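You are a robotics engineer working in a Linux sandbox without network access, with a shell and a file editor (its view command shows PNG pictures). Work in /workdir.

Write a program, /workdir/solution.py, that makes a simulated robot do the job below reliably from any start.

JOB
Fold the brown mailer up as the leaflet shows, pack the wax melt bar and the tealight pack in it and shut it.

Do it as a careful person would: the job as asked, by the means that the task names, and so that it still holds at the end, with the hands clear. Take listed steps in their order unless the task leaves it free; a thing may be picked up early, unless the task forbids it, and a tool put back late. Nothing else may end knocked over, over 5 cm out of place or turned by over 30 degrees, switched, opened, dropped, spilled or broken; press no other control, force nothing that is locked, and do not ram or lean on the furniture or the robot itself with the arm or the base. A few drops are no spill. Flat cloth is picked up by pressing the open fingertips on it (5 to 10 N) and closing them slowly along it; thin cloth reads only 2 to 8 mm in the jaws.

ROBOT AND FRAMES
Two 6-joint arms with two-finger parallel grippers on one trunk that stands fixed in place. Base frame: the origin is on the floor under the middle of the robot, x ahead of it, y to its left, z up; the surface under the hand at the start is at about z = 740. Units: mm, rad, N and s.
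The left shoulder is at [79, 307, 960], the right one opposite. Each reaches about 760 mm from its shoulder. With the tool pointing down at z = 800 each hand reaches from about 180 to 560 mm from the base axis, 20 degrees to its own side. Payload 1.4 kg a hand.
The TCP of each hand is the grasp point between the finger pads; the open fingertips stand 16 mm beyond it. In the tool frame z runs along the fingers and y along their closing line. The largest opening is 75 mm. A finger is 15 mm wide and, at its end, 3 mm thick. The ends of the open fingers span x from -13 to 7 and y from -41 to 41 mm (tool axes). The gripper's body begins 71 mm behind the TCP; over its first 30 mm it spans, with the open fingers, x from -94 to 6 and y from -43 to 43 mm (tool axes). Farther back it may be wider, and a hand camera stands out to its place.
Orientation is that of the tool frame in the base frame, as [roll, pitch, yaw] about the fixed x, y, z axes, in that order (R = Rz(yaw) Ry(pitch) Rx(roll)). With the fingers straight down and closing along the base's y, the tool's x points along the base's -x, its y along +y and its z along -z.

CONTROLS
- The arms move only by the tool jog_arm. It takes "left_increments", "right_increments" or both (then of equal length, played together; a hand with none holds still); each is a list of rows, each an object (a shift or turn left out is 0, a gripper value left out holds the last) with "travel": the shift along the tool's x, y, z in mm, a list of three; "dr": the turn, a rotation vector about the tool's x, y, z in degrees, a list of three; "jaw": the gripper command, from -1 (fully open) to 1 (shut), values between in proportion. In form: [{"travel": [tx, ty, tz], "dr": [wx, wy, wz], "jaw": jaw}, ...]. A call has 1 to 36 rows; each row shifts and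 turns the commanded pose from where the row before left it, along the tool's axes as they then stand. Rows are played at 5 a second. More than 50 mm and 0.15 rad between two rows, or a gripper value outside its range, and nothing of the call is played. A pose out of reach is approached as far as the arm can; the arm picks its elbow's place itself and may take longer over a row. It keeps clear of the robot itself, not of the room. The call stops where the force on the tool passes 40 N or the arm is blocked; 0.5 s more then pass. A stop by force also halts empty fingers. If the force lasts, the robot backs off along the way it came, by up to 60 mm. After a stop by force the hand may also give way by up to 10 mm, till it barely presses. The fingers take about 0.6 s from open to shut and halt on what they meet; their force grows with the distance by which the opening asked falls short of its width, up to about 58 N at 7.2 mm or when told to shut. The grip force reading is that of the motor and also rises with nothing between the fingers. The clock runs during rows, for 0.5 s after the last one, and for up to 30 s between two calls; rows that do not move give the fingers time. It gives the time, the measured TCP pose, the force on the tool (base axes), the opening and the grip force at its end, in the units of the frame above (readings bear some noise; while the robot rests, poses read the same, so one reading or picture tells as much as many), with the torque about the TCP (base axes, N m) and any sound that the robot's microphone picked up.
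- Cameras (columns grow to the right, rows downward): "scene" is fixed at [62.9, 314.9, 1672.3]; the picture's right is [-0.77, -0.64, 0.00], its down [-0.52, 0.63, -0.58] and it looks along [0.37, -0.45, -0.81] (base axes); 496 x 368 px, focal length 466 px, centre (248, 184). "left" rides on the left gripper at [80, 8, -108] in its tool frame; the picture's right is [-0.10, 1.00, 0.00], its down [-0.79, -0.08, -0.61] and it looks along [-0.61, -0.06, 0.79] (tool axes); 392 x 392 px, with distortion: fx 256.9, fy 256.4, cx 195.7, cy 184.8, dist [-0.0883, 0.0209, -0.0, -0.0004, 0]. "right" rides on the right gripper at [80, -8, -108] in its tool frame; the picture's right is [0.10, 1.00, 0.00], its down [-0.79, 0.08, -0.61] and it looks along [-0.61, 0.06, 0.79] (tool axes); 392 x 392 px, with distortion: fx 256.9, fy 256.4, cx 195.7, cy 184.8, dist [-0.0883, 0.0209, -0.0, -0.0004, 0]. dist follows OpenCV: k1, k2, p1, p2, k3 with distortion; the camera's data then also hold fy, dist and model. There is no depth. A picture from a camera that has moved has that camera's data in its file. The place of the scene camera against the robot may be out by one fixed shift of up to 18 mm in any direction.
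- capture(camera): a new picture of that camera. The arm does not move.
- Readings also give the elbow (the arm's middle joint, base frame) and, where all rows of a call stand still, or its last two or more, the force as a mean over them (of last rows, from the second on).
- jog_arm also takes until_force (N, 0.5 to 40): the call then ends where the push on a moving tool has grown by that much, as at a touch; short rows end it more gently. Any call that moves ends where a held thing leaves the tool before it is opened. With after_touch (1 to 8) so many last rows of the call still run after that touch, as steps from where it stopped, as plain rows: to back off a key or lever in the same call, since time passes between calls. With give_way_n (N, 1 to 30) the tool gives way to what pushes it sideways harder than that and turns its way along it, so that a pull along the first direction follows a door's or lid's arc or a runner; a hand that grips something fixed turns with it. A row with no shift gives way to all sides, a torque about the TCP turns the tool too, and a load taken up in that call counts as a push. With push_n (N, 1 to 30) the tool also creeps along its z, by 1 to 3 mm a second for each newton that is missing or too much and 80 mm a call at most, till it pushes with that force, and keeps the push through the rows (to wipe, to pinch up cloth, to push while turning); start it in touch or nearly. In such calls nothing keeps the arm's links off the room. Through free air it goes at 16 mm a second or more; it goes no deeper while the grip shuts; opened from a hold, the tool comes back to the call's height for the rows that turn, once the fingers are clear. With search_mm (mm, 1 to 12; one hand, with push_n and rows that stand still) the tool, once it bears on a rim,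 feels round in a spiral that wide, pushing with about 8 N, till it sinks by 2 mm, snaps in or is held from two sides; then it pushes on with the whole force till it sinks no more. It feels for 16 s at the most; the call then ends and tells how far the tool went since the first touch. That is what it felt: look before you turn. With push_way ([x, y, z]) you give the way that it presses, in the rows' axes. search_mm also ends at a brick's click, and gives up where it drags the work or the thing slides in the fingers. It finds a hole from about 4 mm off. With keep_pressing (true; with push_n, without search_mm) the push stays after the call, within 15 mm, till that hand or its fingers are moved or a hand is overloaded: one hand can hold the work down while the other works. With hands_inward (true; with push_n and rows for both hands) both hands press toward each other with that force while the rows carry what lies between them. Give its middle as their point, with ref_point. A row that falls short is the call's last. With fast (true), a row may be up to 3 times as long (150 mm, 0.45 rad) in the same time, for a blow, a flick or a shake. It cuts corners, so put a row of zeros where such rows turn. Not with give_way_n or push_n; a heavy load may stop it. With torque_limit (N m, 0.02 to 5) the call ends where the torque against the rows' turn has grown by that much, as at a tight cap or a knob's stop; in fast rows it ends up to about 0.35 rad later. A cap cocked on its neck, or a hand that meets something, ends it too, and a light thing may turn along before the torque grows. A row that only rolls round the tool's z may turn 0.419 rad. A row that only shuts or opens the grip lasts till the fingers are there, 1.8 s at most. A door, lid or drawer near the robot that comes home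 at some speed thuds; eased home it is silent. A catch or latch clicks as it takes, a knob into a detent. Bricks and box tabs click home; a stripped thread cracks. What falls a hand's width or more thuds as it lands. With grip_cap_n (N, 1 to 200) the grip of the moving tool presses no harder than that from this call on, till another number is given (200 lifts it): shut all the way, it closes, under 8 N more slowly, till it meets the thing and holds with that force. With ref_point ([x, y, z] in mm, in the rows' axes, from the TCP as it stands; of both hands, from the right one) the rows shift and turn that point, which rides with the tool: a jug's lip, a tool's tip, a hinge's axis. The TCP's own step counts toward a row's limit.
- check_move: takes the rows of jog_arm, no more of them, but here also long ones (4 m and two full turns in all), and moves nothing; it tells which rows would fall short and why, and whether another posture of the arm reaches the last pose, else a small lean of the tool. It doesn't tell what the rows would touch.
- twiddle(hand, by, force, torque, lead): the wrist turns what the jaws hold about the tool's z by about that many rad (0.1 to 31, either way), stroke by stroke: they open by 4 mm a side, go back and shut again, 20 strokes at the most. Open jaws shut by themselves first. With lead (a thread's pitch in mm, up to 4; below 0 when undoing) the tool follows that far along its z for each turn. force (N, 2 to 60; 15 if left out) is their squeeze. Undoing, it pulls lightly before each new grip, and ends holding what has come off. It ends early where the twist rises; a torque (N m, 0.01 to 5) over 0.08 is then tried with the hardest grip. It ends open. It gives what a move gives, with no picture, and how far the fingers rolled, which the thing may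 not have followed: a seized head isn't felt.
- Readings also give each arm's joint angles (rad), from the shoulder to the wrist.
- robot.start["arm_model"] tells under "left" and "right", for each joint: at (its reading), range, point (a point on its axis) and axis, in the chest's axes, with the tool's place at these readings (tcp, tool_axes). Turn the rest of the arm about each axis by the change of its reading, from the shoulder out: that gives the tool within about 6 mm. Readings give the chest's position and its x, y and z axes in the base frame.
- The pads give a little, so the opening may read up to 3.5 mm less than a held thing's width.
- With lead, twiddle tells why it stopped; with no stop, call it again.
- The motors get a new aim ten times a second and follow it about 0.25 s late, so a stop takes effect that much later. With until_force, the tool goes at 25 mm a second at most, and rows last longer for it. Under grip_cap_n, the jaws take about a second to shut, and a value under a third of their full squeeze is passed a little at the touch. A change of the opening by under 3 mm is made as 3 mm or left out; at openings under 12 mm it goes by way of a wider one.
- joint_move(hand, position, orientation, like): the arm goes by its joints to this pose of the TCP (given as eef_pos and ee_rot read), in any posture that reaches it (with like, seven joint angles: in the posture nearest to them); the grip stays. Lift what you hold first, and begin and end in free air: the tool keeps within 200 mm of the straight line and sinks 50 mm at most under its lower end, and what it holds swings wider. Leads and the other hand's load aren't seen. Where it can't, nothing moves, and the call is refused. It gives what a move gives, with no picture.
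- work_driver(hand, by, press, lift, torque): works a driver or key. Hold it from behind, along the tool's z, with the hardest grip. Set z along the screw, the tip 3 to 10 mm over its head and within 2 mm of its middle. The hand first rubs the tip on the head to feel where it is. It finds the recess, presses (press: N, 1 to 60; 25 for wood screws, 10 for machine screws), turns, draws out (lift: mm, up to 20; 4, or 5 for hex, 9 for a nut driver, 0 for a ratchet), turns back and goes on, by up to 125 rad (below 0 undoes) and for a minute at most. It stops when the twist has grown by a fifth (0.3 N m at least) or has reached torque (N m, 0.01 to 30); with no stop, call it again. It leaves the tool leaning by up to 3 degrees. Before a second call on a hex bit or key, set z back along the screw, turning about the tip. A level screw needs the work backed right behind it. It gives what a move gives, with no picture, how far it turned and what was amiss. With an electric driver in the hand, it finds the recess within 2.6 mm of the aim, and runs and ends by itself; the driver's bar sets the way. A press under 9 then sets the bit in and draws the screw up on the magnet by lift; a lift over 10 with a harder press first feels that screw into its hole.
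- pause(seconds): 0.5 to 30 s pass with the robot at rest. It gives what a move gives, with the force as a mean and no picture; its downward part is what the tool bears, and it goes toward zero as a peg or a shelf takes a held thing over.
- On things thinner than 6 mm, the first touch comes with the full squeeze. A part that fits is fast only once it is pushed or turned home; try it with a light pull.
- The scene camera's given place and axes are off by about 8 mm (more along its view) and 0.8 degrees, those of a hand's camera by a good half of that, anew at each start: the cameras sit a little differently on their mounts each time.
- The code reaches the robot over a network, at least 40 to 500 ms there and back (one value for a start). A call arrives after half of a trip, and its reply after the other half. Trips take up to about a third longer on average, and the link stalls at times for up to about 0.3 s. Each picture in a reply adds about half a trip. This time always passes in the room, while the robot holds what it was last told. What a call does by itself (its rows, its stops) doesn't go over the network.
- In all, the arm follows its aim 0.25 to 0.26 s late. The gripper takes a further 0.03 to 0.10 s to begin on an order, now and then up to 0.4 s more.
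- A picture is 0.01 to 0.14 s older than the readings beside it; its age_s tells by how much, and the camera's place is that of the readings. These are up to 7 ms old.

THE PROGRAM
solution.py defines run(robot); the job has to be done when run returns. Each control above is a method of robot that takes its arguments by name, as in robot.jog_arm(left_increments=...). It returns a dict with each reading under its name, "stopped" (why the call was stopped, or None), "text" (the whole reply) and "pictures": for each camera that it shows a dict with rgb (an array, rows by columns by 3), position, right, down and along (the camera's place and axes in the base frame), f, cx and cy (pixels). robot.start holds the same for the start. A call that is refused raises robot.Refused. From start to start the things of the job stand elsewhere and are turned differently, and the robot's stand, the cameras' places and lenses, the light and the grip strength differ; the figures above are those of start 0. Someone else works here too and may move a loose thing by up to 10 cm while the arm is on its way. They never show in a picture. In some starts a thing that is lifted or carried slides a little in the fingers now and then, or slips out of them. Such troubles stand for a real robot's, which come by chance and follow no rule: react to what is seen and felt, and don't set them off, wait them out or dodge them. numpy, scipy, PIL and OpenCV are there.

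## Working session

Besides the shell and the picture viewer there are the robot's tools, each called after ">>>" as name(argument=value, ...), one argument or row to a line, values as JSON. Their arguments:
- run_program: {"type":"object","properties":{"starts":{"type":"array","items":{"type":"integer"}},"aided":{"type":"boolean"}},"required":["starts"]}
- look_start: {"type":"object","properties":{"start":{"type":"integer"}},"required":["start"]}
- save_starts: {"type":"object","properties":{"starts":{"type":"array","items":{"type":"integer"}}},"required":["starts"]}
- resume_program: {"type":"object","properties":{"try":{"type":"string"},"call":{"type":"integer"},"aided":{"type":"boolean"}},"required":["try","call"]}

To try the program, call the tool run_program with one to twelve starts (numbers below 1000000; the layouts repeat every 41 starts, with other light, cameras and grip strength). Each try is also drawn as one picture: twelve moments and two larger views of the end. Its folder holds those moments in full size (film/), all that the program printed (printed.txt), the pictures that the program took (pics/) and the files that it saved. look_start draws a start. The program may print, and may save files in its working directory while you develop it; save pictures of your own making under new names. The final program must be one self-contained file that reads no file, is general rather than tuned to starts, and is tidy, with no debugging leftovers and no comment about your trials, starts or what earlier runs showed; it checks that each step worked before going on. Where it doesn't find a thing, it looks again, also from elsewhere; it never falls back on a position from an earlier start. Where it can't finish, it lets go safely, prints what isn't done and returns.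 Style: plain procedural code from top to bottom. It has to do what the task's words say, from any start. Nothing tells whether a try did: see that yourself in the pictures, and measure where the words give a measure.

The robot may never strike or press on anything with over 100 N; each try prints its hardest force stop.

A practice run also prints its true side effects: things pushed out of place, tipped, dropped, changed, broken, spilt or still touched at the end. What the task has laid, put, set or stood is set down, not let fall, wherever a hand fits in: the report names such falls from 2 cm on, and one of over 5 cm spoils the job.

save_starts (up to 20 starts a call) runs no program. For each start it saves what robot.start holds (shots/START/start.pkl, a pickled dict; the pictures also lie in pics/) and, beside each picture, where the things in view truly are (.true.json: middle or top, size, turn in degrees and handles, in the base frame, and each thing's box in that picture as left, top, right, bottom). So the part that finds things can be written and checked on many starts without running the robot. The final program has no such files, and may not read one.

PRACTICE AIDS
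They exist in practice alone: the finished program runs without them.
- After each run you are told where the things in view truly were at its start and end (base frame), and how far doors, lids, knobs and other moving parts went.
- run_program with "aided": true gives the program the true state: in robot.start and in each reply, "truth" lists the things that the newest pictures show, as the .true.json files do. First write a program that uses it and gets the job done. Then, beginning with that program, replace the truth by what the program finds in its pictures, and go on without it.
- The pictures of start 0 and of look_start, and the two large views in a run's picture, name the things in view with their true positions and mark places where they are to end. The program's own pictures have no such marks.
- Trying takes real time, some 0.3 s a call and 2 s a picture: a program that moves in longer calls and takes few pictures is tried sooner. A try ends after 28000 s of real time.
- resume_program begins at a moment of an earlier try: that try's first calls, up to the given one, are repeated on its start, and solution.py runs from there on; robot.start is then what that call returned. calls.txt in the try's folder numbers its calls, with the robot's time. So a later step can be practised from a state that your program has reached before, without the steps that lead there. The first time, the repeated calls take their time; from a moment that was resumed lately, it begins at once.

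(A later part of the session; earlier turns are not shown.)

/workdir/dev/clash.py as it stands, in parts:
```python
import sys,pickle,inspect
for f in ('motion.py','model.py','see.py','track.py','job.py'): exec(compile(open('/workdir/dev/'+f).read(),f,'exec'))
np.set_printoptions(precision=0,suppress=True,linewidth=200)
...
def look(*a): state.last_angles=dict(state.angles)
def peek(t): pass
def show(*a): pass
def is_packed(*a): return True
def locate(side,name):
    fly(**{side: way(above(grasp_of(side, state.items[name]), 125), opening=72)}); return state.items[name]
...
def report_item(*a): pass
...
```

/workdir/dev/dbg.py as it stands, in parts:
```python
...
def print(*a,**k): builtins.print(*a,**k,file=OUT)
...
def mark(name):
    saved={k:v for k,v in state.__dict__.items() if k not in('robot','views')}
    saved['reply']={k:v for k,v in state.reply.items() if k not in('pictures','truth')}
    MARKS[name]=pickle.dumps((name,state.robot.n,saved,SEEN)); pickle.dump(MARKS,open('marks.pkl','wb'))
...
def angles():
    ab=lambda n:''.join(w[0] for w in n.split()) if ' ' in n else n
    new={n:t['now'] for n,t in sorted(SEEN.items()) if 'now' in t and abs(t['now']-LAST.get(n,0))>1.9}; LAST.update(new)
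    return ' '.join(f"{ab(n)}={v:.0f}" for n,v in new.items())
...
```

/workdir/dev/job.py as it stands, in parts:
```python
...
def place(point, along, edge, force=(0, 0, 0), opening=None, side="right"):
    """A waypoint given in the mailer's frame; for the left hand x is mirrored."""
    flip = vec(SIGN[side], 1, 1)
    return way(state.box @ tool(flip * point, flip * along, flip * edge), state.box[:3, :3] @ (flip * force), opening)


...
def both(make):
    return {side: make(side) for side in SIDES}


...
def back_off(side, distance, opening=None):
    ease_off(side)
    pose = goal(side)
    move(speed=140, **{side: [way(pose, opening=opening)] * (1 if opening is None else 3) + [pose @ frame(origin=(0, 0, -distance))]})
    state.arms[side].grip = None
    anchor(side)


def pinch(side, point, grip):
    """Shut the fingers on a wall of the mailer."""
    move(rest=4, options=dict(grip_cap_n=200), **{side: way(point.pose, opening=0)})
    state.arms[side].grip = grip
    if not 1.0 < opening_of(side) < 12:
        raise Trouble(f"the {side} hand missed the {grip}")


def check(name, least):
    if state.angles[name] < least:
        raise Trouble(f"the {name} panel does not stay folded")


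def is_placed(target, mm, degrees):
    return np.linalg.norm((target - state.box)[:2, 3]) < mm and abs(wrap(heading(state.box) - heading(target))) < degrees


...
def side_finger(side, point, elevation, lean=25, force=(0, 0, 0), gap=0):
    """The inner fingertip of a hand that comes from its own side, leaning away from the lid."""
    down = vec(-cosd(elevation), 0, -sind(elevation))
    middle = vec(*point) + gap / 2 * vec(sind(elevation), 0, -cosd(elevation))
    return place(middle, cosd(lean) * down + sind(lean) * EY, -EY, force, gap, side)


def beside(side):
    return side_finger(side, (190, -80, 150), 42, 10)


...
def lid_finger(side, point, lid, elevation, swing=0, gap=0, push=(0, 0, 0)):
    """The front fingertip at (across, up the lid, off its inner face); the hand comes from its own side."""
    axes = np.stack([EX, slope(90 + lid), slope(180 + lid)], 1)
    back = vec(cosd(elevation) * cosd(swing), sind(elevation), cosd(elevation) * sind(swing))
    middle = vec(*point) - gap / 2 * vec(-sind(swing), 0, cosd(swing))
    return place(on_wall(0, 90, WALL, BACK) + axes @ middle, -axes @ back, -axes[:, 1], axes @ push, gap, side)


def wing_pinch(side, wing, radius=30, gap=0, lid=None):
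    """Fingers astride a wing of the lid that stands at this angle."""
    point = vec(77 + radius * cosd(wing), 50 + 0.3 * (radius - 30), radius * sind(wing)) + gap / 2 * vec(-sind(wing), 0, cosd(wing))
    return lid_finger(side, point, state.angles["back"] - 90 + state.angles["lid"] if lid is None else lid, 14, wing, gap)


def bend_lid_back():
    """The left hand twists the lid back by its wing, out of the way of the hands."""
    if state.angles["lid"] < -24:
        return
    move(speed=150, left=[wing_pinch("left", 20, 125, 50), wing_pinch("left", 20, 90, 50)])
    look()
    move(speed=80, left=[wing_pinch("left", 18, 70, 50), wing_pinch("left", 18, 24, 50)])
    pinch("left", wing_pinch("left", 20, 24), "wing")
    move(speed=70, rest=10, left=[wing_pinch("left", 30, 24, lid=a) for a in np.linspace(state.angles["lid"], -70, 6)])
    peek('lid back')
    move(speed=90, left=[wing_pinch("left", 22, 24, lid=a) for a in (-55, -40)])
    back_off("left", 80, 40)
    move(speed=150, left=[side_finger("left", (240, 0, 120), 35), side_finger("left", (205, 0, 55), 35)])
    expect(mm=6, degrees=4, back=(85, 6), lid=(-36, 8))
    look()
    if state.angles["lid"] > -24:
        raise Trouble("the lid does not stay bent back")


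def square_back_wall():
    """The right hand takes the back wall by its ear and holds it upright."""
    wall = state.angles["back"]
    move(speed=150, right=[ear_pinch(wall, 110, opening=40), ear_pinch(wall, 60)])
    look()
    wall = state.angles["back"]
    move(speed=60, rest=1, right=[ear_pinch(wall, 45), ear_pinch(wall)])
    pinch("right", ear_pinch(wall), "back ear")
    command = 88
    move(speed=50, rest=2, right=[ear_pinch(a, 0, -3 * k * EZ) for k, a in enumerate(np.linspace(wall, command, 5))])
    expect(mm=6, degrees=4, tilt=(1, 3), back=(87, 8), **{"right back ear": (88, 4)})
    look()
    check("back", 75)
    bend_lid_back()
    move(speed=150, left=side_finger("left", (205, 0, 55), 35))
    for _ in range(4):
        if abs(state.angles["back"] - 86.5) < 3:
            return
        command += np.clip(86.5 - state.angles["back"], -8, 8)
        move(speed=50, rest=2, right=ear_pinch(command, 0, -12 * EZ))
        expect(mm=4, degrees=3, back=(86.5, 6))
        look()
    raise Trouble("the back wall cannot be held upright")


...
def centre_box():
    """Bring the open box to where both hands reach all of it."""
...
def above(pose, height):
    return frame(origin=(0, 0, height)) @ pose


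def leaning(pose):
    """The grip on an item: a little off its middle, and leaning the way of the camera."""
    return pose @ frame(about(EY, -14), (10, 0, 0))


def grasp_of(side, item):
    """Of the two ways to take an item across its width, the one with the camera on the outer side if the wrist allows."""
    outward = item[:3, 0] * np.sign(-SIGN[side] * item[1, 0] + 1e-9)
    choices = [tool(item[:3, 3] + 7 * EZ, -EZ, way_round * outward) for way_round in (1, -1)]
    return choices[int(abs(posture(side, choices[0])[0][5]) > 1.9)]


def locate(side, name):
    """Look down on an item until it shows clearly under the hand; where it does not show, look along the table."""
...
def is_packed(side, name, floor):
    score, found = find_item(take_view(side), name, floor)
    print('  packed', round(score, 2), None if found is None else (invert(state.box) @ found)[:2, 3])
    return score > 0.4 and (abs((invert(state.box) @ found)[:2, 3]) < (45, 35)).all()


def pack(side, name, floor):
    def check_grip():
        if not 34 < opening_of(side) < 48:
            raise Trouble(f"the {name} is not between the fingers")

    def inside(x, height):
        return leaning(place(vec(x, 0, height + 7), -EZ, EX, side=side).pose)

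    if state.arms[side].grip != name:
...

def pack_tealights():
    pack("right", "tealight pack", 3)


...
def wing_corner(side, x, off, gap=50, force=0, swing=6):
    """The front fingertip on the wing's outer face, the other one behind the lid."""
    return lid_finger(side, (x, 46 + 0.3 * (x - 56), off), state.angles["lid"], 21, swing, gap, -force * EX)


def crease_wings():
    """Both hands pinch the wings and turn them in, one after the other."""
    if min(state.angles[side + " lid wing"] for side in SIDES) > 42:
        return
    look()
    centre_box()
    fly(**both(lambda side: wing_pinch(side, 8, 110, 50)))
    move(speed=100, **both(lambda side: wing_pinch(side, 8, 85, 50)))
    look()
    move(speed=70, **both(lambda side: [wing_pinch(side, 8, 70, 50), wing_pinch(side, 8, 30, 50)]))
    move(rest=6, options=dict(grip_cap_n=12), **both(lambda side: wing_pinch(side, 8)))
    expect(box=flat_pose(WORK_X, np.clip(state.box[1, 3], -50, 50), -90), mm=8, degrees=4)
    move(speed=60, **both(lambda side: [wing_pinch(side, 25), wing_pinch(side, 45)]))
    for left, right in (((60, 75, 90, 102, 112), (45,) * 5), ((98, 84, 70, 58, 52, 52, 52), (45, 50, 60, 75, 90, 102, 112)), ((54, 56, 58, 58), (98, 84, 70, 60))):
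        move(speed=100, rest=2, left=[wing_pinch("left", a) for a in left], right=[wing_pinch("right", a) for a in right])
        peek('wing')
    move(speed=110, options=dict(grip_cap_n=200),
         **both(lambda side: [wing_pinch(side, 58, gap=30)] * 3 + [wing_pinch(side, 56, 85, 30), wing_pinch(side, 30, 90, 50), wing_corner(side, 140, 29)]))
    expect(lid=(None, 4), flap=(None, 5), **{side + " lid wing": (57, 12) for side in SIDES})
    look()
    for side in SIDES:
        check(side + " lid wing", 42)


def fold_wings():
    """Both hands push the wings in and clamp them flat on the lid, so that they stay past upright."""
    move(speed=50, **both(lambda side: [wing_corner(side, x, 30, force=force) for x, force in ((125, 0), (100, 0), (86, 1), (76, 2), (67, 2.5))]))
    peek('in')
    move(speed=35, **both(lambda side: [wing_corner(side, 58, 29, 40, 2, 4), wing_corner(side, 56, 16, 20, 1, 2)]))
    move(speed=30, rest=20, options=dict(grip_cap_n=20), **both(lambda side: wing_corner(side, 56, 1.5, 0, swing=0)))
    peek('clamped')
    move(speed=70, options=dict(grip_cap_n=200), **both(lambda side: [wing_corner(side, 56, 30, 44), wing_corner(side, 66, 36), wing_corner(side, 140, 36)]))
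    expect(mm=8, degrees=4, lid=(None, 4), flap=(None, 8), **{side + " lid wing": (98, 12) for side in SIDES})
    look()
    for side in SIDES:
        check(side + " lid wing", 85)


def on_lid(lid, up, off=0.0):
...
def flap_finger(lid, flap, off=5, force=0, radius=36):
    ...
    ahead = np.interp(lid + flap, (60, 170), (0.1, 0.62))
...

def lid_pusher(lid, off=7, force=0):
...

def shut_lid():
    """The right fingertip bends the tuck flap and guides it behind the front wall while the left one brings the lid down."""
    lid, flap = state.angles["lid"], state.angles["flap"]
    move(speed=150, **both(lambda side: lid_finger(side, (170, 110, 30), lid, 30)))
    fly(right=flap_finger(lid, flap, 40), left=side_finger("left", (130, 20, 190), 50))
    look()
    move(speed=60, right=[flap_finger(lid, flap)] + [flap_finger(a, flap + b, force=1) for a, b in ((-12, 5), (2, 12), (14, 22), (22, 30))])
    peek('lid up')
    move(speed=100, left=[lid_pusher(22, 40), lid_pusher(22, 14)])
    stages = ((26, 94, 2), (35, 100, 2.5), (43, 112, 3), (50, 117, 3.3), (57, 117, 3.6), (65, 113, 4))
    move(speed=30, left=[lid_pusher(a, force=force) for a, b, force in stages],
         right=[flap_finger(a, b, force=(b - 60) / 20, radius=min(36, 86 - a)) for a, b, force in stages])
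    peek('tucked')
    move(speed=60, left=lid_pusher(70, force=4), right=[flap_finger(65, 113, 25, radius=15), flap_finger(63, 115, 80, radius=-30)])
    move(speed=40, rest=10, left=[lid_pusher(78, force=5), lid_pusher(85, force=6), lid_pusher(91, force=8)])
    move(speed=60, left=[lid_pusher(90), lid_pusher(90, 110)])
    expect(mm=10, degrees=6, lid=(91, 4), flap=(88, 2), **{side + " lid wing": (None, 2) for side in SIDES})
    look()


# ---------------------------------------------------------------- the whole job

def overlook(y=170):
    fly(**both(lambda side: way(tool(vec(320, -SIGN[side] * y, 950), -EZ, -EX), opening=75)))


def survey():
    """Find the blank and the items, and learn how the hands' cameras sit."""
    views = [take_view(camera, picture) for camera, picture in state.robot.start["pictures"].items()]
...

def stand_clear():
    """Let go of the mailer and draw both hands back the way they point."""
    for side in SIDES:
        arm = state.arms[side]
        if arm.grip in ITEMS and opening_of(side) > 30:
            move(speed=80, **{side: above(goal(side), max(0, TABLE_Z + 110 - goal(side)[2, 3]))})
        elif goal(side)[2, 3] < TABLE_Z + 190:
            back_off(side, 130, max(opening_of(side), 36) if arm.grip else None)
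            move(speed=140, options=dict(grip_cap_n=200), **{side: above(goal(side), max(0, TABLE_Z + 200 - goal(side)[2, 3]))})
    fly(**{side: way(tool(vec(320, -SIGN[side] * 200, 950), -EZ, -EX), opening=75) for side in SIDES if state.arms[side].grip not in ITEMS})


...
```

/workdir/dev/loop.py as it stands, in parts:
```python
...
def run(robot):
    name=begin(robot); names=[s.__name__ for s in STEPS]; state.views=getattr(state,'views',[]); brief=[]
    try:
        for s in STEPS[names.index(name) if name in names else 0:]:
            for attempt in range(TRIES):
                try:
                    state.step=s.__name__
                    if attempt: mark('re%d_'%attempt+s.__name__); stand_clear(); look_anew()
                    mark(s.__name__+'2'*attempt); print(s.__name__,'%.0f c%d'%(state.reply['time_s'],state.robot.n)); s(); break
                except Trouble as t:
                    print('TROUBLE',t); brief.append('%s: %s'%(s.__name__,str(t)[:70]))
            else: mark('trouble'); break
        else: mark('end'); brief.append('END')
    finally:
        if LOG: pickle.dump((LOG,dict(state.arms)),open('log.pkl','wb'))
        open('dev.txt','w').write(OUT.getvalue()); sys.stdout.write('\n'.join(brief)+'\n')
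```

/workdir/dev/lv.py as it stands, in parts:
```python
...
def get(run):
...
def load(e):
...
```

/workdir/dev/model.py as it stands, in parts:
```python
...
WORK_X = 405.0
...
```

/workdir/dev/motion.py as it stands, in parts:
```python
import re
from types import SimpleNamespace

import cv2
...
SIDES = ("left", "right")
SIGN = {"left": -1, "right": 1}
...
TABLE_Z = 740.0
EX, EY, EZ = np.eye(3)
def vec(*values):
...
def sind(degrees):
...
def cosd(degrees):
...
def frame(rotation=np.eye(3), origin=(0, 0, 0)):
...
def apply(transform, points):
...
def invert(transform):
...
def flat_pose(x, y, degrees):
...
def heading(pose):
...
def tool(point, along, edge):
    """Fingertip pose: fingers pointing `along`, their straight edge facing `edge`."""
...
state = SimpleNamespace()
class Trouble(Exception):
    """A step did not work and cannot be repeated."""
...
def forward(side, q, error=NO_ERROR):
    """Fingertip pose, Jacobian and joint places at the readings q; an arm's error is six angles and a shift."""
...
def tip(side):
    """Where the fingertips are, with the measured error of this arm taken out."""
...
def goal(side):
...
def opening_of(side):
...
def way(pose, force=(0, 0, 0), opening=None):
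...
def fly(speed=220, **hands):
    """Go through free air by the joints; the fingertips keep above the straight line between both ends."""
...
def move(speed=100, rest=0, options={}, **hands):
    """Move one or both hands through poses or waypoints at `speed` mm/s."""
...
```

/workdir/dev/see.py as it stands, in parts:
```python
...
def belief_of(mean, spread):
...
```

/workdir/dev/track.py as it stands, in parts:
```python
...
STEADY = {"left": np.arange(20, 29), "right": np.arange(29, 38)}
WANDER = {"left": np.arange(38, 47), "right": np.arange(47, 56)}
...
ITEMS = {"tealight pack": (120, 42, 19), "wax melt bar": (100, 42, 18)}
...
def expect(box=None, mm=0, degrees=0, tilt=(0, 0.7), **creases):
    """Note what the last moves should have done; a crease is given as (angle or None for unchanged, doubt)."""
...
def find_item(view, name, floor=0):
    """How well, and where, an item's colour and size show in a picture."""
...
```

View /workdir/v/m.png

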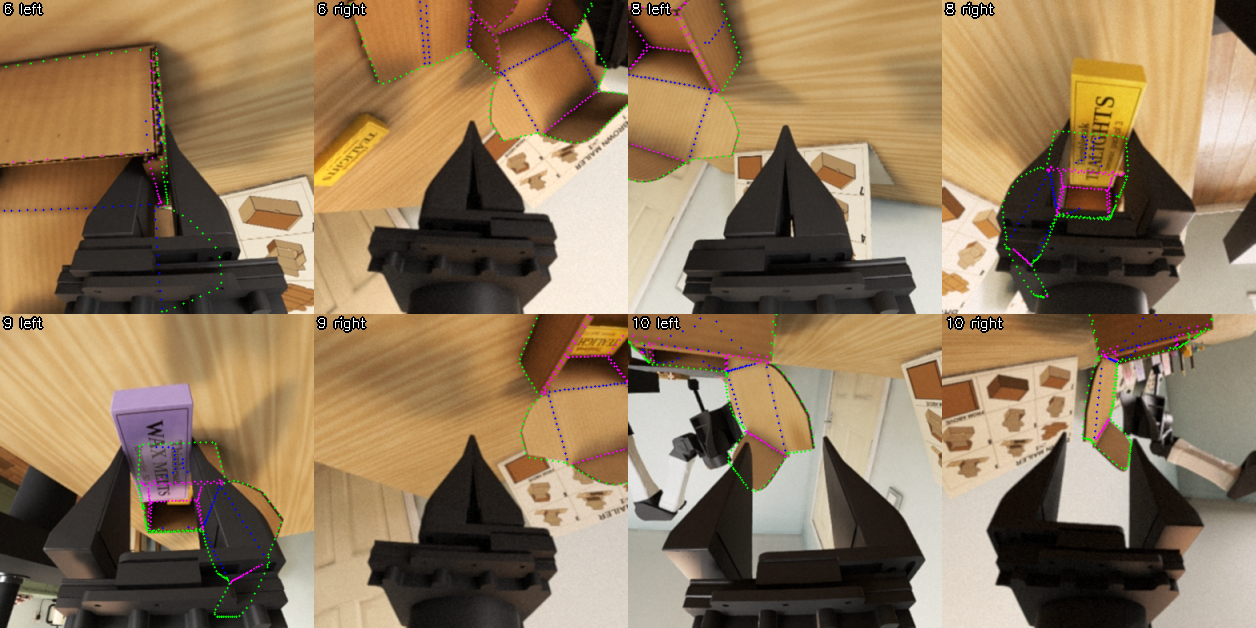

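```bash
cd /workdir/dev; python3 lv.py 091 2 3 4; tail -30 ../runs/091_start12/calls.txt | cut -c1-200; ls ../runs/091_start12/ ../runs/091_start12/film
```

```text
201 421.7 s jog_arm
202 423.0 s jog_arm
203 425.9 s jog_arm
204 426.0 s capture
205 426.2 s capture
206 433.2 s jog_arm
207 433.4 s capture
208 433.6 s capture
209 436.4 s jog_arm
210 438.3 s jog_arm
211 442.9 s jog_arm
212 443.1 s capture
213 443.3 s capture
214 448.7 s jog_arm
215 448.9 s capture
216 449.1 s capture
217 451.5 s jog_arm
218 453.4 s jog_arm
219 454.6 s jog_arm
220 458.1 s jog_arm
221 459.6 s jog_arm
222 461.2 s jog_arm
223 463.7 s jog_arm
224 464.9 s jog_arm
225 465.8 s jog_arm
226 466.6 s joint_move
227 467.5 s jog_arm
228 468.5 s jog_arm
229 469.3 s jog_arm
230 470.2 s jog_arm
../runs/091_start12/:
calls.txt
dev.txt
film
film.png
log.pkl
marks.pkl
pics
printed.txt
solution.py

../runs/091_start12/film:
00_0s.png
01_31s.png
02_49s.png
03_78s.png
04_102s.png
05_130s.png
06_153s.png
07_194s.png
08_264s.png
09_333s.png
10_394s.png
11_470s.png
```

View /workdir/v/m.png

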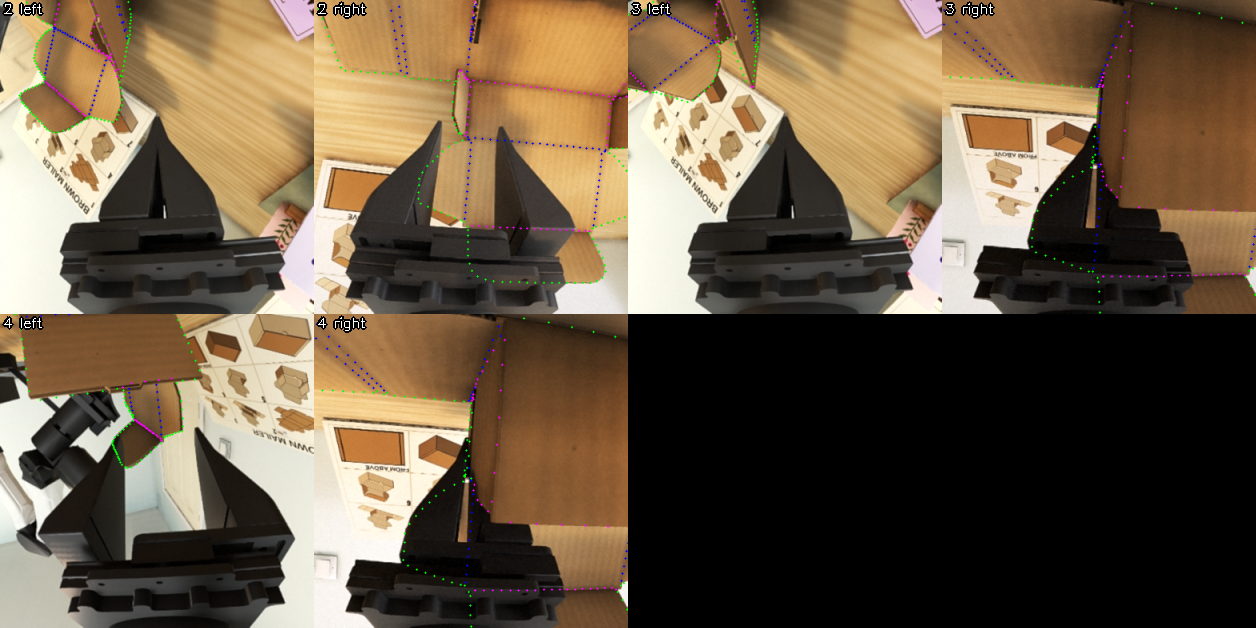

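```bash
cd /workdir; cat runs/090_start8/dev.txt | cut -c1-220 | tail -42; grep -h "item\|packed" runs/08[6-9]*/dev.txt | head
```

```text
    .wing [470 97 y-140 t2] lid=-4 rlw=61
    .wing [460 68 y-136] lid=-10 rlw=14
  L11 c316 q0.63* [460 69 y-136] lid=-13 rlw=22 | rlw~15
fold_wings 617 c316
IK left miss 20 lean 46 [0.09, 1.29, 0.42, 1.5, 0.52, -2.02]
IK left miss 8 lean 44 [0.13, 1.3, 0.42, 1.5, 0.53, -2.02]
IK left miss 2 lean 43 [0.15, 1.31, 0.42, 1.5, 0.53, -2.02]
IK left miss 2 lean 42 [0.16, 1.32, 0.42, 1.5, 0.53, -2.02]
IK left miss 5 lean 42 [0.18, 1.32, 0.42, 1.5, 0.53, -2.02]
    .in [460 104 y-141] back=91 lid=-9 rlw=30
IK left miss 13 lean 42 [0.19, 1.32, 0.42, 1.5, 0.55, -2.02]
IK left miss 11 lean 43 [0.2, 1.32, 0.42, 1.5, 0.56, -2.02]
IK left miss 7 lean 44 [0.21, 1.32, 0.42, 1.5, 0.56, -2.02]
    .clamped [478 52 y-120] flap=5 llw=2 lid=22
IK left miss 12 lean 41 [0.19, 1.33, 0.42, 1.5, 0.54, -2.02]
IK left miss 11 lean 42 [0.18, 1.32, 0.42, 1.5, 0.55, -2.02]
IK left miss 22 lean 47 [0.06, 1.27, 0.42, 1.5, 0.52, -2.02]
  L12 c324 q0.21* [446 82 y-140] flap=30 lid=3 ri=98 | d[7 -2 -1] | flap~55 llw~105 rlw~109
shut_lid 656 c324
IK left miss 8 lean 46 [0.03, 1.16, 0.42, 1.5, 0.71, -2.02]
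  L13 c329 q0.20* [468 98 y-136] flap=35 | d[11 -4 -1] | llw~99 rlw~105
    .lid up [468 98 y-136] flap=58 lid=25 rlw=28
IK left miss 13 lean 53 [0.26, 1.17, 0.42, 1.5, 0.72, -1.13]
IK left miss 8 lean 30 [0.26, 1.17, 0.42, 1.5, 0.85, -0.68]
IK left miss 3 lean 23 [0.26, 1.18, 0.42, 1.5, 0.92, -0.46]
IK left miss 4 lean 23 [0.26, 1.19, 0.42, 1.5, 0.99, -0.31]
IK left miss 10 lean 24 [0.27, 1.2, 0.42, 1.5, 1.03, -0.24]
IK left miss 15 lean 25 [0.27, 1.21, 0.42, 1.5, 1.07, -0.21]
IK left miss 18 lean 31 [0.25, 1.23, 0.42, 1.5, 1.0, -0.36]
IK left miss 21 lean 31 [0.26, 1.25, 0.42, 1.5, 1.03, -0.36]
STOP right hand out of reach, approached as far as the arm can: row 20 (row 20: the arm would meet the other arm; short by 5.0 mm and 0.017 rad)
STOP left hand out of reach, approached as far as the arm can: row 1 (row 1: the arm would meet the other arm; short by 12.0 mm and 0.087 rad)
    .tucked [489 60 y-138] flap=53 li=84 llw=-16 lt=95 lid=75 ri=84 rlw=-15 rt=95
IK left miss 22 lean 31 [0.26, 1.26, 0.42, 1.5, 1.04, -0.35]
IK left miss 22 lean 31 [0.26, 1.26, 0.42, 1.5, 1.04, -0.35]
STOP right hand out of reach, approached as far as the arm can: row 1 (row 1: the arm would meet the other arm; short by 5.0 mm and 0.0 rad)
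STOP left hand out of reach, approached as far as the arm can: row 1 (row 1: the arm would meet the other arm; short by 10.0 mm and 0.07 rad)
STOP stopped in row 1 (left hand): the arm was blocked (arm near the other arm); the commanded pose is now the measured one
TROUBLE a move was stopped: stopped in row 1 (left hand): the arm was blocked (arm near the other arm); the commanded pose is now the measured one
STOP left hand out of reach, approached as far as the arm can: row 1 (row 1: the arm would meet the other arm; short by 3.0 mm and 0.017 rad)
STOP stopped in row 1 (left hand): the arm was blocked (arm near the other arm); the commanded pose is now the measured one
TROUBLE a move was stopped: stopped in row 1 (left hand): the arm was blocked (arm near the other arm); the commanded pose is now the measured one
```

```bash
cd /workdir; cat runs/090_start8/dev.txt | cut -c1-160 | grep -v "^IK" | head -42; cat > dev/it3.py <<'P'
exec(open('/workdir/dev/lv.py').read().split("if __name__")[0])
L=get(sys.argv[1])
for k,cam,name in ((8,1,'tealight pack'),(9,0,'wax melt bar')):
    e=L[k]; v=load(e)[cam]; state.belief=belief_of(e['mean'],np.eye(62))
    T=forward(v.camera,v.joints,e['mean'][STEADY[v.camera]]+e['mean'][WANDER[v.camera]])[0]
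    for fl in (0,):
        s,p=find_item(v,name,T[2,3]-740-16+fl); print(name,s,p[:2,3],heading(p),'tip',T[:3,3],'true',e['seen'].get(name))
P
python3 dev/it3.py 090
```

```text
raise_left_side 314 c160
    .tipped [406 40 y-89 t8] back=46 flap=61 front=82 lbe=77 lfe=86 rbe=85 rfe=85 ro=8
  L0 c168 q0.54 [407 38 y-91] lo=45 ro=1
  L1 c176 q0.55 [388 44 y-89] front=85
close_left_side 340 c176
  L2 c179 q0.46 [388 44 y-89] 
  L3 c184 q0.54 [392 48 y-91 t1] back=93 lbe=88 rbe=88 | lbe~80
    .lid back [427 55 y-112 t1] llw=-5 lo=40 rbe=68 rfe=79
  L4 c191 q0.60* [427 54 y-112] lid=-18 rbe=72 | rbe~88
  L5 c194 q0.63 [427 54 y-112] back=85 rbe=91
    .rolled [425 53 y-110] lbe=90 lfe=90 li=59 llw=-1 lo=90 lt=96
SOUND heard: click
    .seated 16 -1 [424 53 y-110] front=88 li=98 lt=82 rbe=93
close_right_side 431 c228
  L6 c236 q0.43 [422 55 y-111 t2] back=87 rbe=85 | d[10 -4 -1]
    .tipped [423 58 y-111 t8] 
  L7 c244 q0.48 [426 58 y-111] rbe=90 rfe=85 ro=46
    .rolled [427 59 y-111] rfe=90 ri=54 ro=90 rt=99
SOUND heard: click
    .seated 12 -1 [426 59 y-111] ri=100 rt=80
pack_tealights 500 c272
  item [ 426. -268.] 93 d [-1. -3.] 1
  L8 c281 q0.30* [431 61 y-112] back=89 flap=59 | d[9 -3 0]
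down r goal [10.  0.  7.] err [-4.1  2.3  7.5] felt [-1.7  0.7 -6.8] [435 60 y-111 t2] lid=-21
  packed 0.84 [-12.3  14.3]
pack_wax 551 c287
  item [460. 400.] 93 d [ 6. -3.] 0
  L9 c295 q0.37 [443 59 y-115] flap=56 lid=-18 | d[2 -6 -1]
down l goal [-10.   0.  26.] err [4.  0.1 6.3] felt [-0.1  0.2 -5.7] [443 59 y-115 t2] lid=-22
  packed 0.97 [11.4  6. ]
crease_wings 579 c301
  L10 c306 q0.37* [447 55 y-112] flap=52 lid=-19 | d[15 -3 -2]
    .wing [432 65 y-122 t1] lid=-14 rlw=12
    .wing [470 97 y-140 t2] lid=-4 rlw=61
    .wing [460 68 y-136] lid=-10 rlw=14
  L11 c316 q0.63* [460 69 y-136] lid=-13 rlw=22 | rlw~15
fold_wings 617 c316
    .in [460 104 y-141] back=91 lid=-9 rlw=30
    .clamped [478 52 y-120] flap=5 llw=2 lid=22
  L12 c324 q0.21* [446 82 y-140] flap=30 lid=3 ri=98 | d[7 -2 -1] | flap~55 llw~105 rlw~109
shut_lid 656 c324
  L13 c329 q0.20* [468 98 y-136] flap=35 | d[11 -4 -1] | llw~99 rlw~105
tealight pack 0.8087955117225647 [ 364. -118.] 69.0 tip [ 360.  -131.8  842.2] true {'name': 'tealight pack', 'centre': [364.0, -121.0, 844.0], 'size': [120.0, 42.0, 19.0], 'yaw': -113.0, 'tilt': 1, 'foot_top_z': [834.0, 854.0], 'call': 281}
wax melt bar 0.718294084072113 [504. 234.] 69.0 tip [508.4 242.2 845.4] true {'name': 'wax melt bar', 'centre': [500.0, 239.0, 847.0], 'size': [100.0, 42.0, 18.0], 'yaw': -112.0, 'tilt': 1, 'foot_top_z': [837.0, 856.0], 'call': 295}
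```

```bash
cd /workdir/dev; python3 - <<'P'
s=open('job.py').read()
def rep(a,b,n=1):
    global s
    assert s.count(a)>=1,a
    s=s.replace(a,b)
def between(a,b,new):
    global s
    i=s.index(a); j=s.index(b,i) if b else len(s)
    s=s[:i]+new+s[j:]
between('def wing_pinch(','def square_back_wall','''def wing_pinch(side, wing, radius=30, gap=0, lid=None):
    """Fingers astride a wing of the lid that stands at this angle."""
    swing = max(wing, 12)
    point = vec(77 + radius * cosd(wing), 50 + 0.3 * (radius - 30), radius * sind(wing)) + gap / 2 * vec(-sind(swing), 0, cosd(swing))
    return lid_finger(side, point, state.angles["back"] - 90 + state.angles["lid"] if lid is None else lid, 14, swing, gap)


def at_wing(side, radius):
    return wing_pinch(side, state.angles[side + " lid wing"], radius, 56)


def bend_lid_back():
    """The left hand twists the lid back by its wing, out of the way of the hands."""
    if state.angles["lid"] < -24:
        return
    move(speed=150, left=[at_wing("left", 125), at_wing("left", 90)])
    look()
    move(speed=80, left=[at_wing("left", 70), at_wing("left", 24)])
    pinch("left", wing_pinch("left", 14, 24), "wing")
    move(speed=70, rest=10, left=[wing_pinch("left", 30, 24, lid=a) for a in np.linspace(state.angles["lid"], -70, 6)])
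    peek('lid back')
    move(speed=90, left=[wing_pinch("left", 22, 24, lid=a) for a in (-55, -40)])
    back_off("left", 80, 40)
    move(speed=150, left=[side_finger("left", (240, 0, 120), 35), side_finger("left", (205, 0, 55), 35)])
    expect(mm=6, degrees=4, back=(85, 6), lid=(-36, 8), **{"left lid wing": (15, 8)})
    look()
    if state.angles["lid"] > -24:
        raise Trouble("the lid does not stay bent back")


''')
between('def pack(side','def pack_tealights','''def check_grip(side, name):
    state.arms[side].grip = name if 34 < opening_of(side) < 48 else None
    if not state.arms[side].grip:
        raise Trouble(f"the {name} is not between the fingers")


def slip_of(side, name):
    """How far outward the held item lies from where it was gripped."""
    middle = (tip(side) @ invert(leaning(np.eye(4))))[:3, 3]
    score, found = find_item(state.views[SIDES.index(side)], name, middle[2] - TABLE_Z - 9)
    print('  slip', round(score, 2), None if found is None else (found[:3, 3] - middle) @ state.box[:3, :2])
    return np.clip(SIGN[side] * (found[:3, 3] - middle) @ state.box[:3, 0], -30, 30) if score > 0.55 else 0.0


def pack(side, name, floor):
    def inside(x, height):
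        return leaning(place(vec(x, 0, height + 7), -EZ, EX, side=side).pose)

    if state.arms[side].grip != name:
        if name in state.tried:
            fly(**{side: way(inside(25, 110), opening=72)})
            if is_packed(side, name, floor):
                return fly(**{side: beside(side)})
        grasp = leaning(grasp_of(side, locate(side, name)))
        report_item(name)
        move(speed=100, rest=1, **{side: [above(grasp, 50), grasp]})
        move(rest=6, options=dict(grip_cap_n=14), **{side: way(grasp, opening=0)})
        check_grip(side, name)
        state.tried.add(name)
        move(speed=130, **{side: above(grasp, 90)})
        check_grip(side, name)
    fly(speed=160, **{side: inside(190, 95)})
    check_grip(side, name)
    move(speed=120, **{side: inside(30, 95)})
    look()
    check_grip(side, name)
    x = -slip_of(side, name)
    move(speed=60, rest=1, **{side: [inside(x, 85), inside(x, 65), inside(x, floor - 1)]})
    check_grip(side, name)
    show(side, 'down')
    move(rest=2, **{side: way(goal(side), opening=52)})
    state.arms[side].grip = None
    move(speed=100, options=dict(grip_cap_n=200), **{side: [inside(x, 80), way(inside(25, 110), opening=72)]})
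    if not is_packed(side, name, floor):
        raise Trouble(f"the {name} does not lie in the mailer")
    fly(**{side: beside(side)})
    expect(mm=6, degrees=3)


''')
rep('''    fly(**both(lambda side: wing_pinch(side, 8, 110, 50)))
    move(speed=100, **both(lambda side: wing_pinch(side, 8, 85, 50)))
    look()
    move(speed=70, **both(lambda side: [wing_pinch(side, 8, 70, 50), wing_pinch(side, 8, 30, 50)]))
    move(rest=6, options=dict(grip_cap_n=12), **both(lambda side: wing_pinch(side, 8)))
''','''    fly(**both(lambda side: at_wing(side, 110)))
    move(speed=100, **both(lambda side: at_wing(side, 85)))
    look()
    move(speed=70, **both(lambda side: [at_wing(side, 70), at_wing(side, 30)]))
    move(rest=6, options=dict(grip_cap_n=12), **both(lambda side: wing_pinch(side, 12)))
    for side in SIDES:
        check_pinch(side, "wing")
''')
rep('''    state.arms[side].grip = grip
    if not 1.0 < opening_of(side) < 12:
        raise Trouble(f"the {side} hand missed the {grip}")
''','''    check_pinch(side, grip)


def check_pinch(side, grip):
    state.arms[side].grip = grip
    if not 1.0 < opening_of(side) < 12:
        print('  opening', opening_of(side))
        raise Trouble(f"the {side} hand missed the {grip}")
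''')
rep('''wing_corner(side, 140, 29)]))
    expect(lid''','''wing_corner(side, 140, 29)]))
    for side in SIDES:
        state.arms[side].grip = None
    expect(lid''')
rep('''    """Both hands push the wings in and clamp them flat on the lid, so that they stay past upright."""
''','''    """Both hands push the wings in and clamp them flat on the lid, so that they stay past upright."""
    if min(state.angles[side + " lid wing"] for side in SIDES) > 90:
        return
    if not is_placed(flat_pose(WORK_X, state.box[1, 3], -90), 25, 10):
        centre_box()
    if np.linalg.norm((goal("left") - wing_corner("left", 140, 29).pose)[:3, 3]) > 50:
        fly(**both(lambda side: wing_corner(side, 150, 29)))
        look()
''')
between('def shut_lid','# ---------------------------------------------------------------- the whole job','''def shut_lid():
    """The right fingertip bends the tuck flap and guides it behind the front wall while the left one brings the lid down."""
    if state.angles["lid"] > 86:
        return
    if state.angles["lid"] < 0:
        move(speed=150, **both(lambda side: lid_finger(side, (170, 110, 30), state.angles["lid"], 30)))
    fly(right=flap_finger(state.angles["lid"], state.angles["flap"], 40), left=side_finger("left", (130, 20, 190), 50))
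    look()
    lid, flap = state.angles["lid"], state.angles["flap"]
    rising = [flap_finger(a, min(flap + b, 96), force=1) for a, b in ((-12, 5), (2, 12), (14, 22), (22, 30)) if a > lid + 4]
    move(speed=60, right=[flap_finger(lid, flap)] + rising)
    peek('lid up')
    lid = max(lid, 22)
    move(speed=100, left=[lid_pusher(lid, 40), lid_pusher(lid, 14)])
    stages = [(max(a, lid), b, force) for a, b, force in ((26, 94, 2), (35, 100, 2.5), (43, 112, 3), (50, 117, 3.3), (57, 117, 3.6), (65, 113, 4))]
    move(speed=30, left=[lid_pusher(a, force=force) for a, b, force in stages],
         right=[flap_finger(a, b, force=(b - 60) / 20, radius=min(36, 86 - a)) for a, b, force in stages])
    peek('tucked')
    move(speed=60, left=lid_pusher(70, force=4), right=[flap_finger(65, 113, 25, radius=15), flap_finger(63, 115, 80, radius=-30)])
    move(speed=40, rest=10, left=[lid_pusher(78, force=5), lid_pusher(85, force=6), lid_pusher(91, force=8)])
    peek('pressed')
    move(speed=60, left=[lid_pusher(90), lid_pusher(90, 110)])
    expect(mm=10, degrees=6, lid=(91, 4), flap=(88, 4), **{side + " lid wing": (None, 2) for side in SIDES})
    look()
    check("lid", 86)


''')
between('def stand_clear','STEPS =','''def withdraw(side):
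    """Let go of the mailer and draw the hand back the way it points, as far as the trunk allows, then up."""
    arm, pose = state.arms[side], goal(side)
    if pose[2, 3] > TABLE_Z + 190:
        return
    if arm.grip not in ITEMS:
        room = (apply(pose, (0, 0, -200))[0] - 190) / max(pose[0, 2], 0.1)
        with suppress(Trouble):
            back_off(side, np.clip(room, 40, 130), max(opening_of(side), 36) if arm.grip else None)
        pose, arm.grip = goal(side), None
    point = np.maximum(pose[:3, 3] - 40 * SIGN[side] * EY * (arm.grip is None), (330, -600, TABLE_Z + 200))
    with suppress(Trouble):
        move(speed=140, **{side: frame(pose[:3, :3], point)})


def stand_clear():
    for side in sorted(SIDES, key=lambda side: state.arms[side].grip is not None):
        withdraw(side)
    for side in SIDES:
        if state.arms[side].grip not in ITEMS:
            move(options=dict(grip_cap_n=200), **{side: goal(side)})
            fly(**{side: way(tool(vec(320, -SIGN[side] * 200, 950), -EZ, -EX), opening=75)})


def put_back(side):
    """Set a held item down where it was taken."""
    grasp = leaning(grasp_of(side, state.items[state.arms[side].grip]))
    fly(speed=160, **{side: above(grasp, 90)})
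    move(speed=80, rest=1, **{side: grasp})
    move(rest=3, **{side: way(grasp, opening=60)})
    state.arms[side].grip = None


''')
open('job.py','w').write(s)
s=open('motion.py').read()
rep('import re\n','import re\nfrom contextlib import suppress\n')
open('motion.py','w').write(s)
s=open('loop.py').read().replace('TRIES=2','TRIES=3').replace("mark(s.__name__+'2'*attempt)","mark(s.__name__+(str(attempt+1) if attempt else ''))").replace("else: mark('end'); brief.append('END')","else: mark('end'); stand_clear(); brief.append('END')")
open('loop.py','w').write(s)
s=open('clash.py').read().replace("def is_packed(*a): return True","def is_packed(*a): return True\ndef slip_of(*a): return 0")
open('clash.py','w').write(s)
P
for y in 0 -60; do echo "== $y"; python3 clash.py $y close_left crease_w fold_w shut| grep -v "l:finger-l [fi]"; done; ./B
```

```text
== 0
close_left_side
   [523, 448]  r:body-flap 8@7/8
   [523, 449, 58]  r:finger-r back ear 1@1/5,body-flap 8@1/5
   [523, 451]  r:finger-r back ear 1@2/16,body-flap 8@1/16
IK left miss 0 lean 0 [-0.21, 0.51, 1.91, 0.75, 0.25, -1.59]
   [523, 455, 430, 58]  l:finger-l lid wing 3@1/6
   [523, 455, 431]  l:finger-l lid wing 0@12/35
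   [523, 455, 433]  l:finger-l lid wing 1@8/8
   [523, 455, 434, 49, 45]  l:finger-l lid wing 1@1/3
   [523, 455, 434, 51]  l:finger-l lid wing 0@4/8
crease_wings
   [682]  l:finger-l lid wing 1@1/8 r:finger-r lid wing 2@1/8
   [686]  l:finger-l lid wing 0@3/11 r:finger-r lid wing 6@1/11
   [688]  l:finger-flap 4@14/16
   [688]  l:finger-flap 7@1/22 r:finger-flap 4@20/22
   [688]  r:finger-flap 7@1/14
fold_wings
   [709]  l:finger-l lid wing 0@9/10 r:finger-r lid wing 0@9/10
   [711]  l:finger-lid 0@3/4 r:finger-lid 0@3/4
   [712]  l:finger-l lid wing 0@1/22 r:finger-r lid wing 0@1/22
   [714]  l:finger-l lid wing 0@3/10 r:finger-r lid wing 0@3/10
shut_lid
IK left miss 0 lean 14 [-0.05, 0.95, 0.9, 1.5, 0.5, -1.24]
IK right miss 0 lean 12 [-0.0, 0.98, 0.87, 1.5, 0.48, -1.21]
   [745]  r:finger-flap 1@5/17
   [748]  l:finger-flap 0@9/9
   [750]  l:finger-flap 0@2/15,body-flap 1@10/15 HANDS 17
   [753]  l:finger-l lid wing 0@8/9,body-l lid wing 7@8/9 HANDS 25
   [754]  l:finger-l lid wing 0@2/15,body-l lid wing 1@5/15
   [756]  l:finger-l lid wing 0@2/11,body-l lid wing 1@3/11
== -60
close_left_side
   [523, 448]  r:body-flap 8@7/8
   [523, 449, 58]  r:finger-r back ear 1@1/5,body-flap 8@1/5
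   [523, 451]  r:finger-r back ear 1@2/16,body-flap 8@1/16
IK left miss 0 lean 0 [-0.19, 0.48, 1.96, 0.62, 0.25, -1.47]
   [523, 455, 430, 58]  l:finger-l lid wing 3@1/6
   [523, 455, 431]  l:finger-l lid wing 0@12/35
   [523, 455, 433]  l:finger-l lid wing 1@8/8
   [523, 455, 434, 49, 45]  l:finger-l lid wing 1@1/3
   [523, 455, 434, 51]  l:finger-l lid wing 0@4/8
crease_wings
   [682]  l:finger-l lid wing 1@1/8 r:finger-r lid wing 2@1/8
   [686]  l:finger-l lid wing 0@3/11 r:finger-r lid wing 6@1/11
   [688]  l:finger-flap 4@14/16
   [688]  l:finger-flap 7@1/22 r:finger-flap 4@20/22
   [688]  r:finger-flap 7@1/14
fold_wings
   [709]  l:finger-l lid wing 0@9/10 r:finger-r lid wing 0@9/10
   [711]  l:finger-lid 0@3/4 r:finger-lid 0@3/4
   [712]  l:finger-l lid wing 0@1/22 r:finger-r lid wing 0@1/22
   [714]  l:finger-l lid wing 0@3/10 r:finger-r lid wing 0@3/10
shut_lid
IK left miss 0 lean 13 [-0.03, 0.96, 0.89, 1.5, 0.49, -1.23]
IK right miss 0 lean 13 [-0.02, 0.97, 0.89, 1.5, 0.49, -1.23]
   [745]  r:finger-flap 1@5/17
   [748]  l:finger-flap 0@9/9
   [750]  l:finger-flap 0@2/15,body-flap 1@10/15 HANDS 17
   [753]  l:finger-l lid wing 0@9/9,body-l lid wing 7@9/9 HANDS 25
   [754]  l:finger-l lid wing 0@2/15,body-l lid wing 1@5/15
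   [756]  l:finger-l lid wing 0@2/11,body-l lid wing 1@3/11
```

```bash
cd /workdir/dev; python3 - <<'P'
s=open('job.py').read()
s=s.replace('swing = max(wing, 12)','swing = max(wing, 16)').replace('wing_pinch("left", 14, 24)','wing_pinch("left", 16, 24)').replace('wing_pinch(side, 12)))','wing_pinch(side, 16)))')
s=s.replace('''    if state.angles["lid"] < 0:
        move(speed=150, **both(lambda side: lid_finger(side, (170, 110, 30), state.angles["lid"], 30)))
''','')
s=s.replace('''        check(side + " lid wing", 85)
''','''        check(side + " lid wing", 85)
    move(speed=150, **both(lambda side: lid_finger(side, (170, 100, 50), state.angles["lid"], 30, 12)))
''')
open('job.py','w').write(s)
P
python3 clash.py 0 fold_w shut | head -9; ./B
```

```text
fold_wings
   [709]  l:finger-l lid wing 0@9/10 r:finger-r lid wing 0@9/10
   [711]  l:finger-lid 0@3/4 r:finger-lid 0@3/4
   [712]  l:finger-l lid wing 0@1/22 r:finger-r lid wing 0@1/22
   [714]  l:finger-l lid wing 0@3/10 r:finger-r lid wing 0@3/10
shut_lid
   [744]  r:finger-flap 1@5/17
   [747]  l:finger-flap 0@9/9
   [749]  l:finger-flap 0@2/15,body-flap 1@10/15 HANDS 17
```

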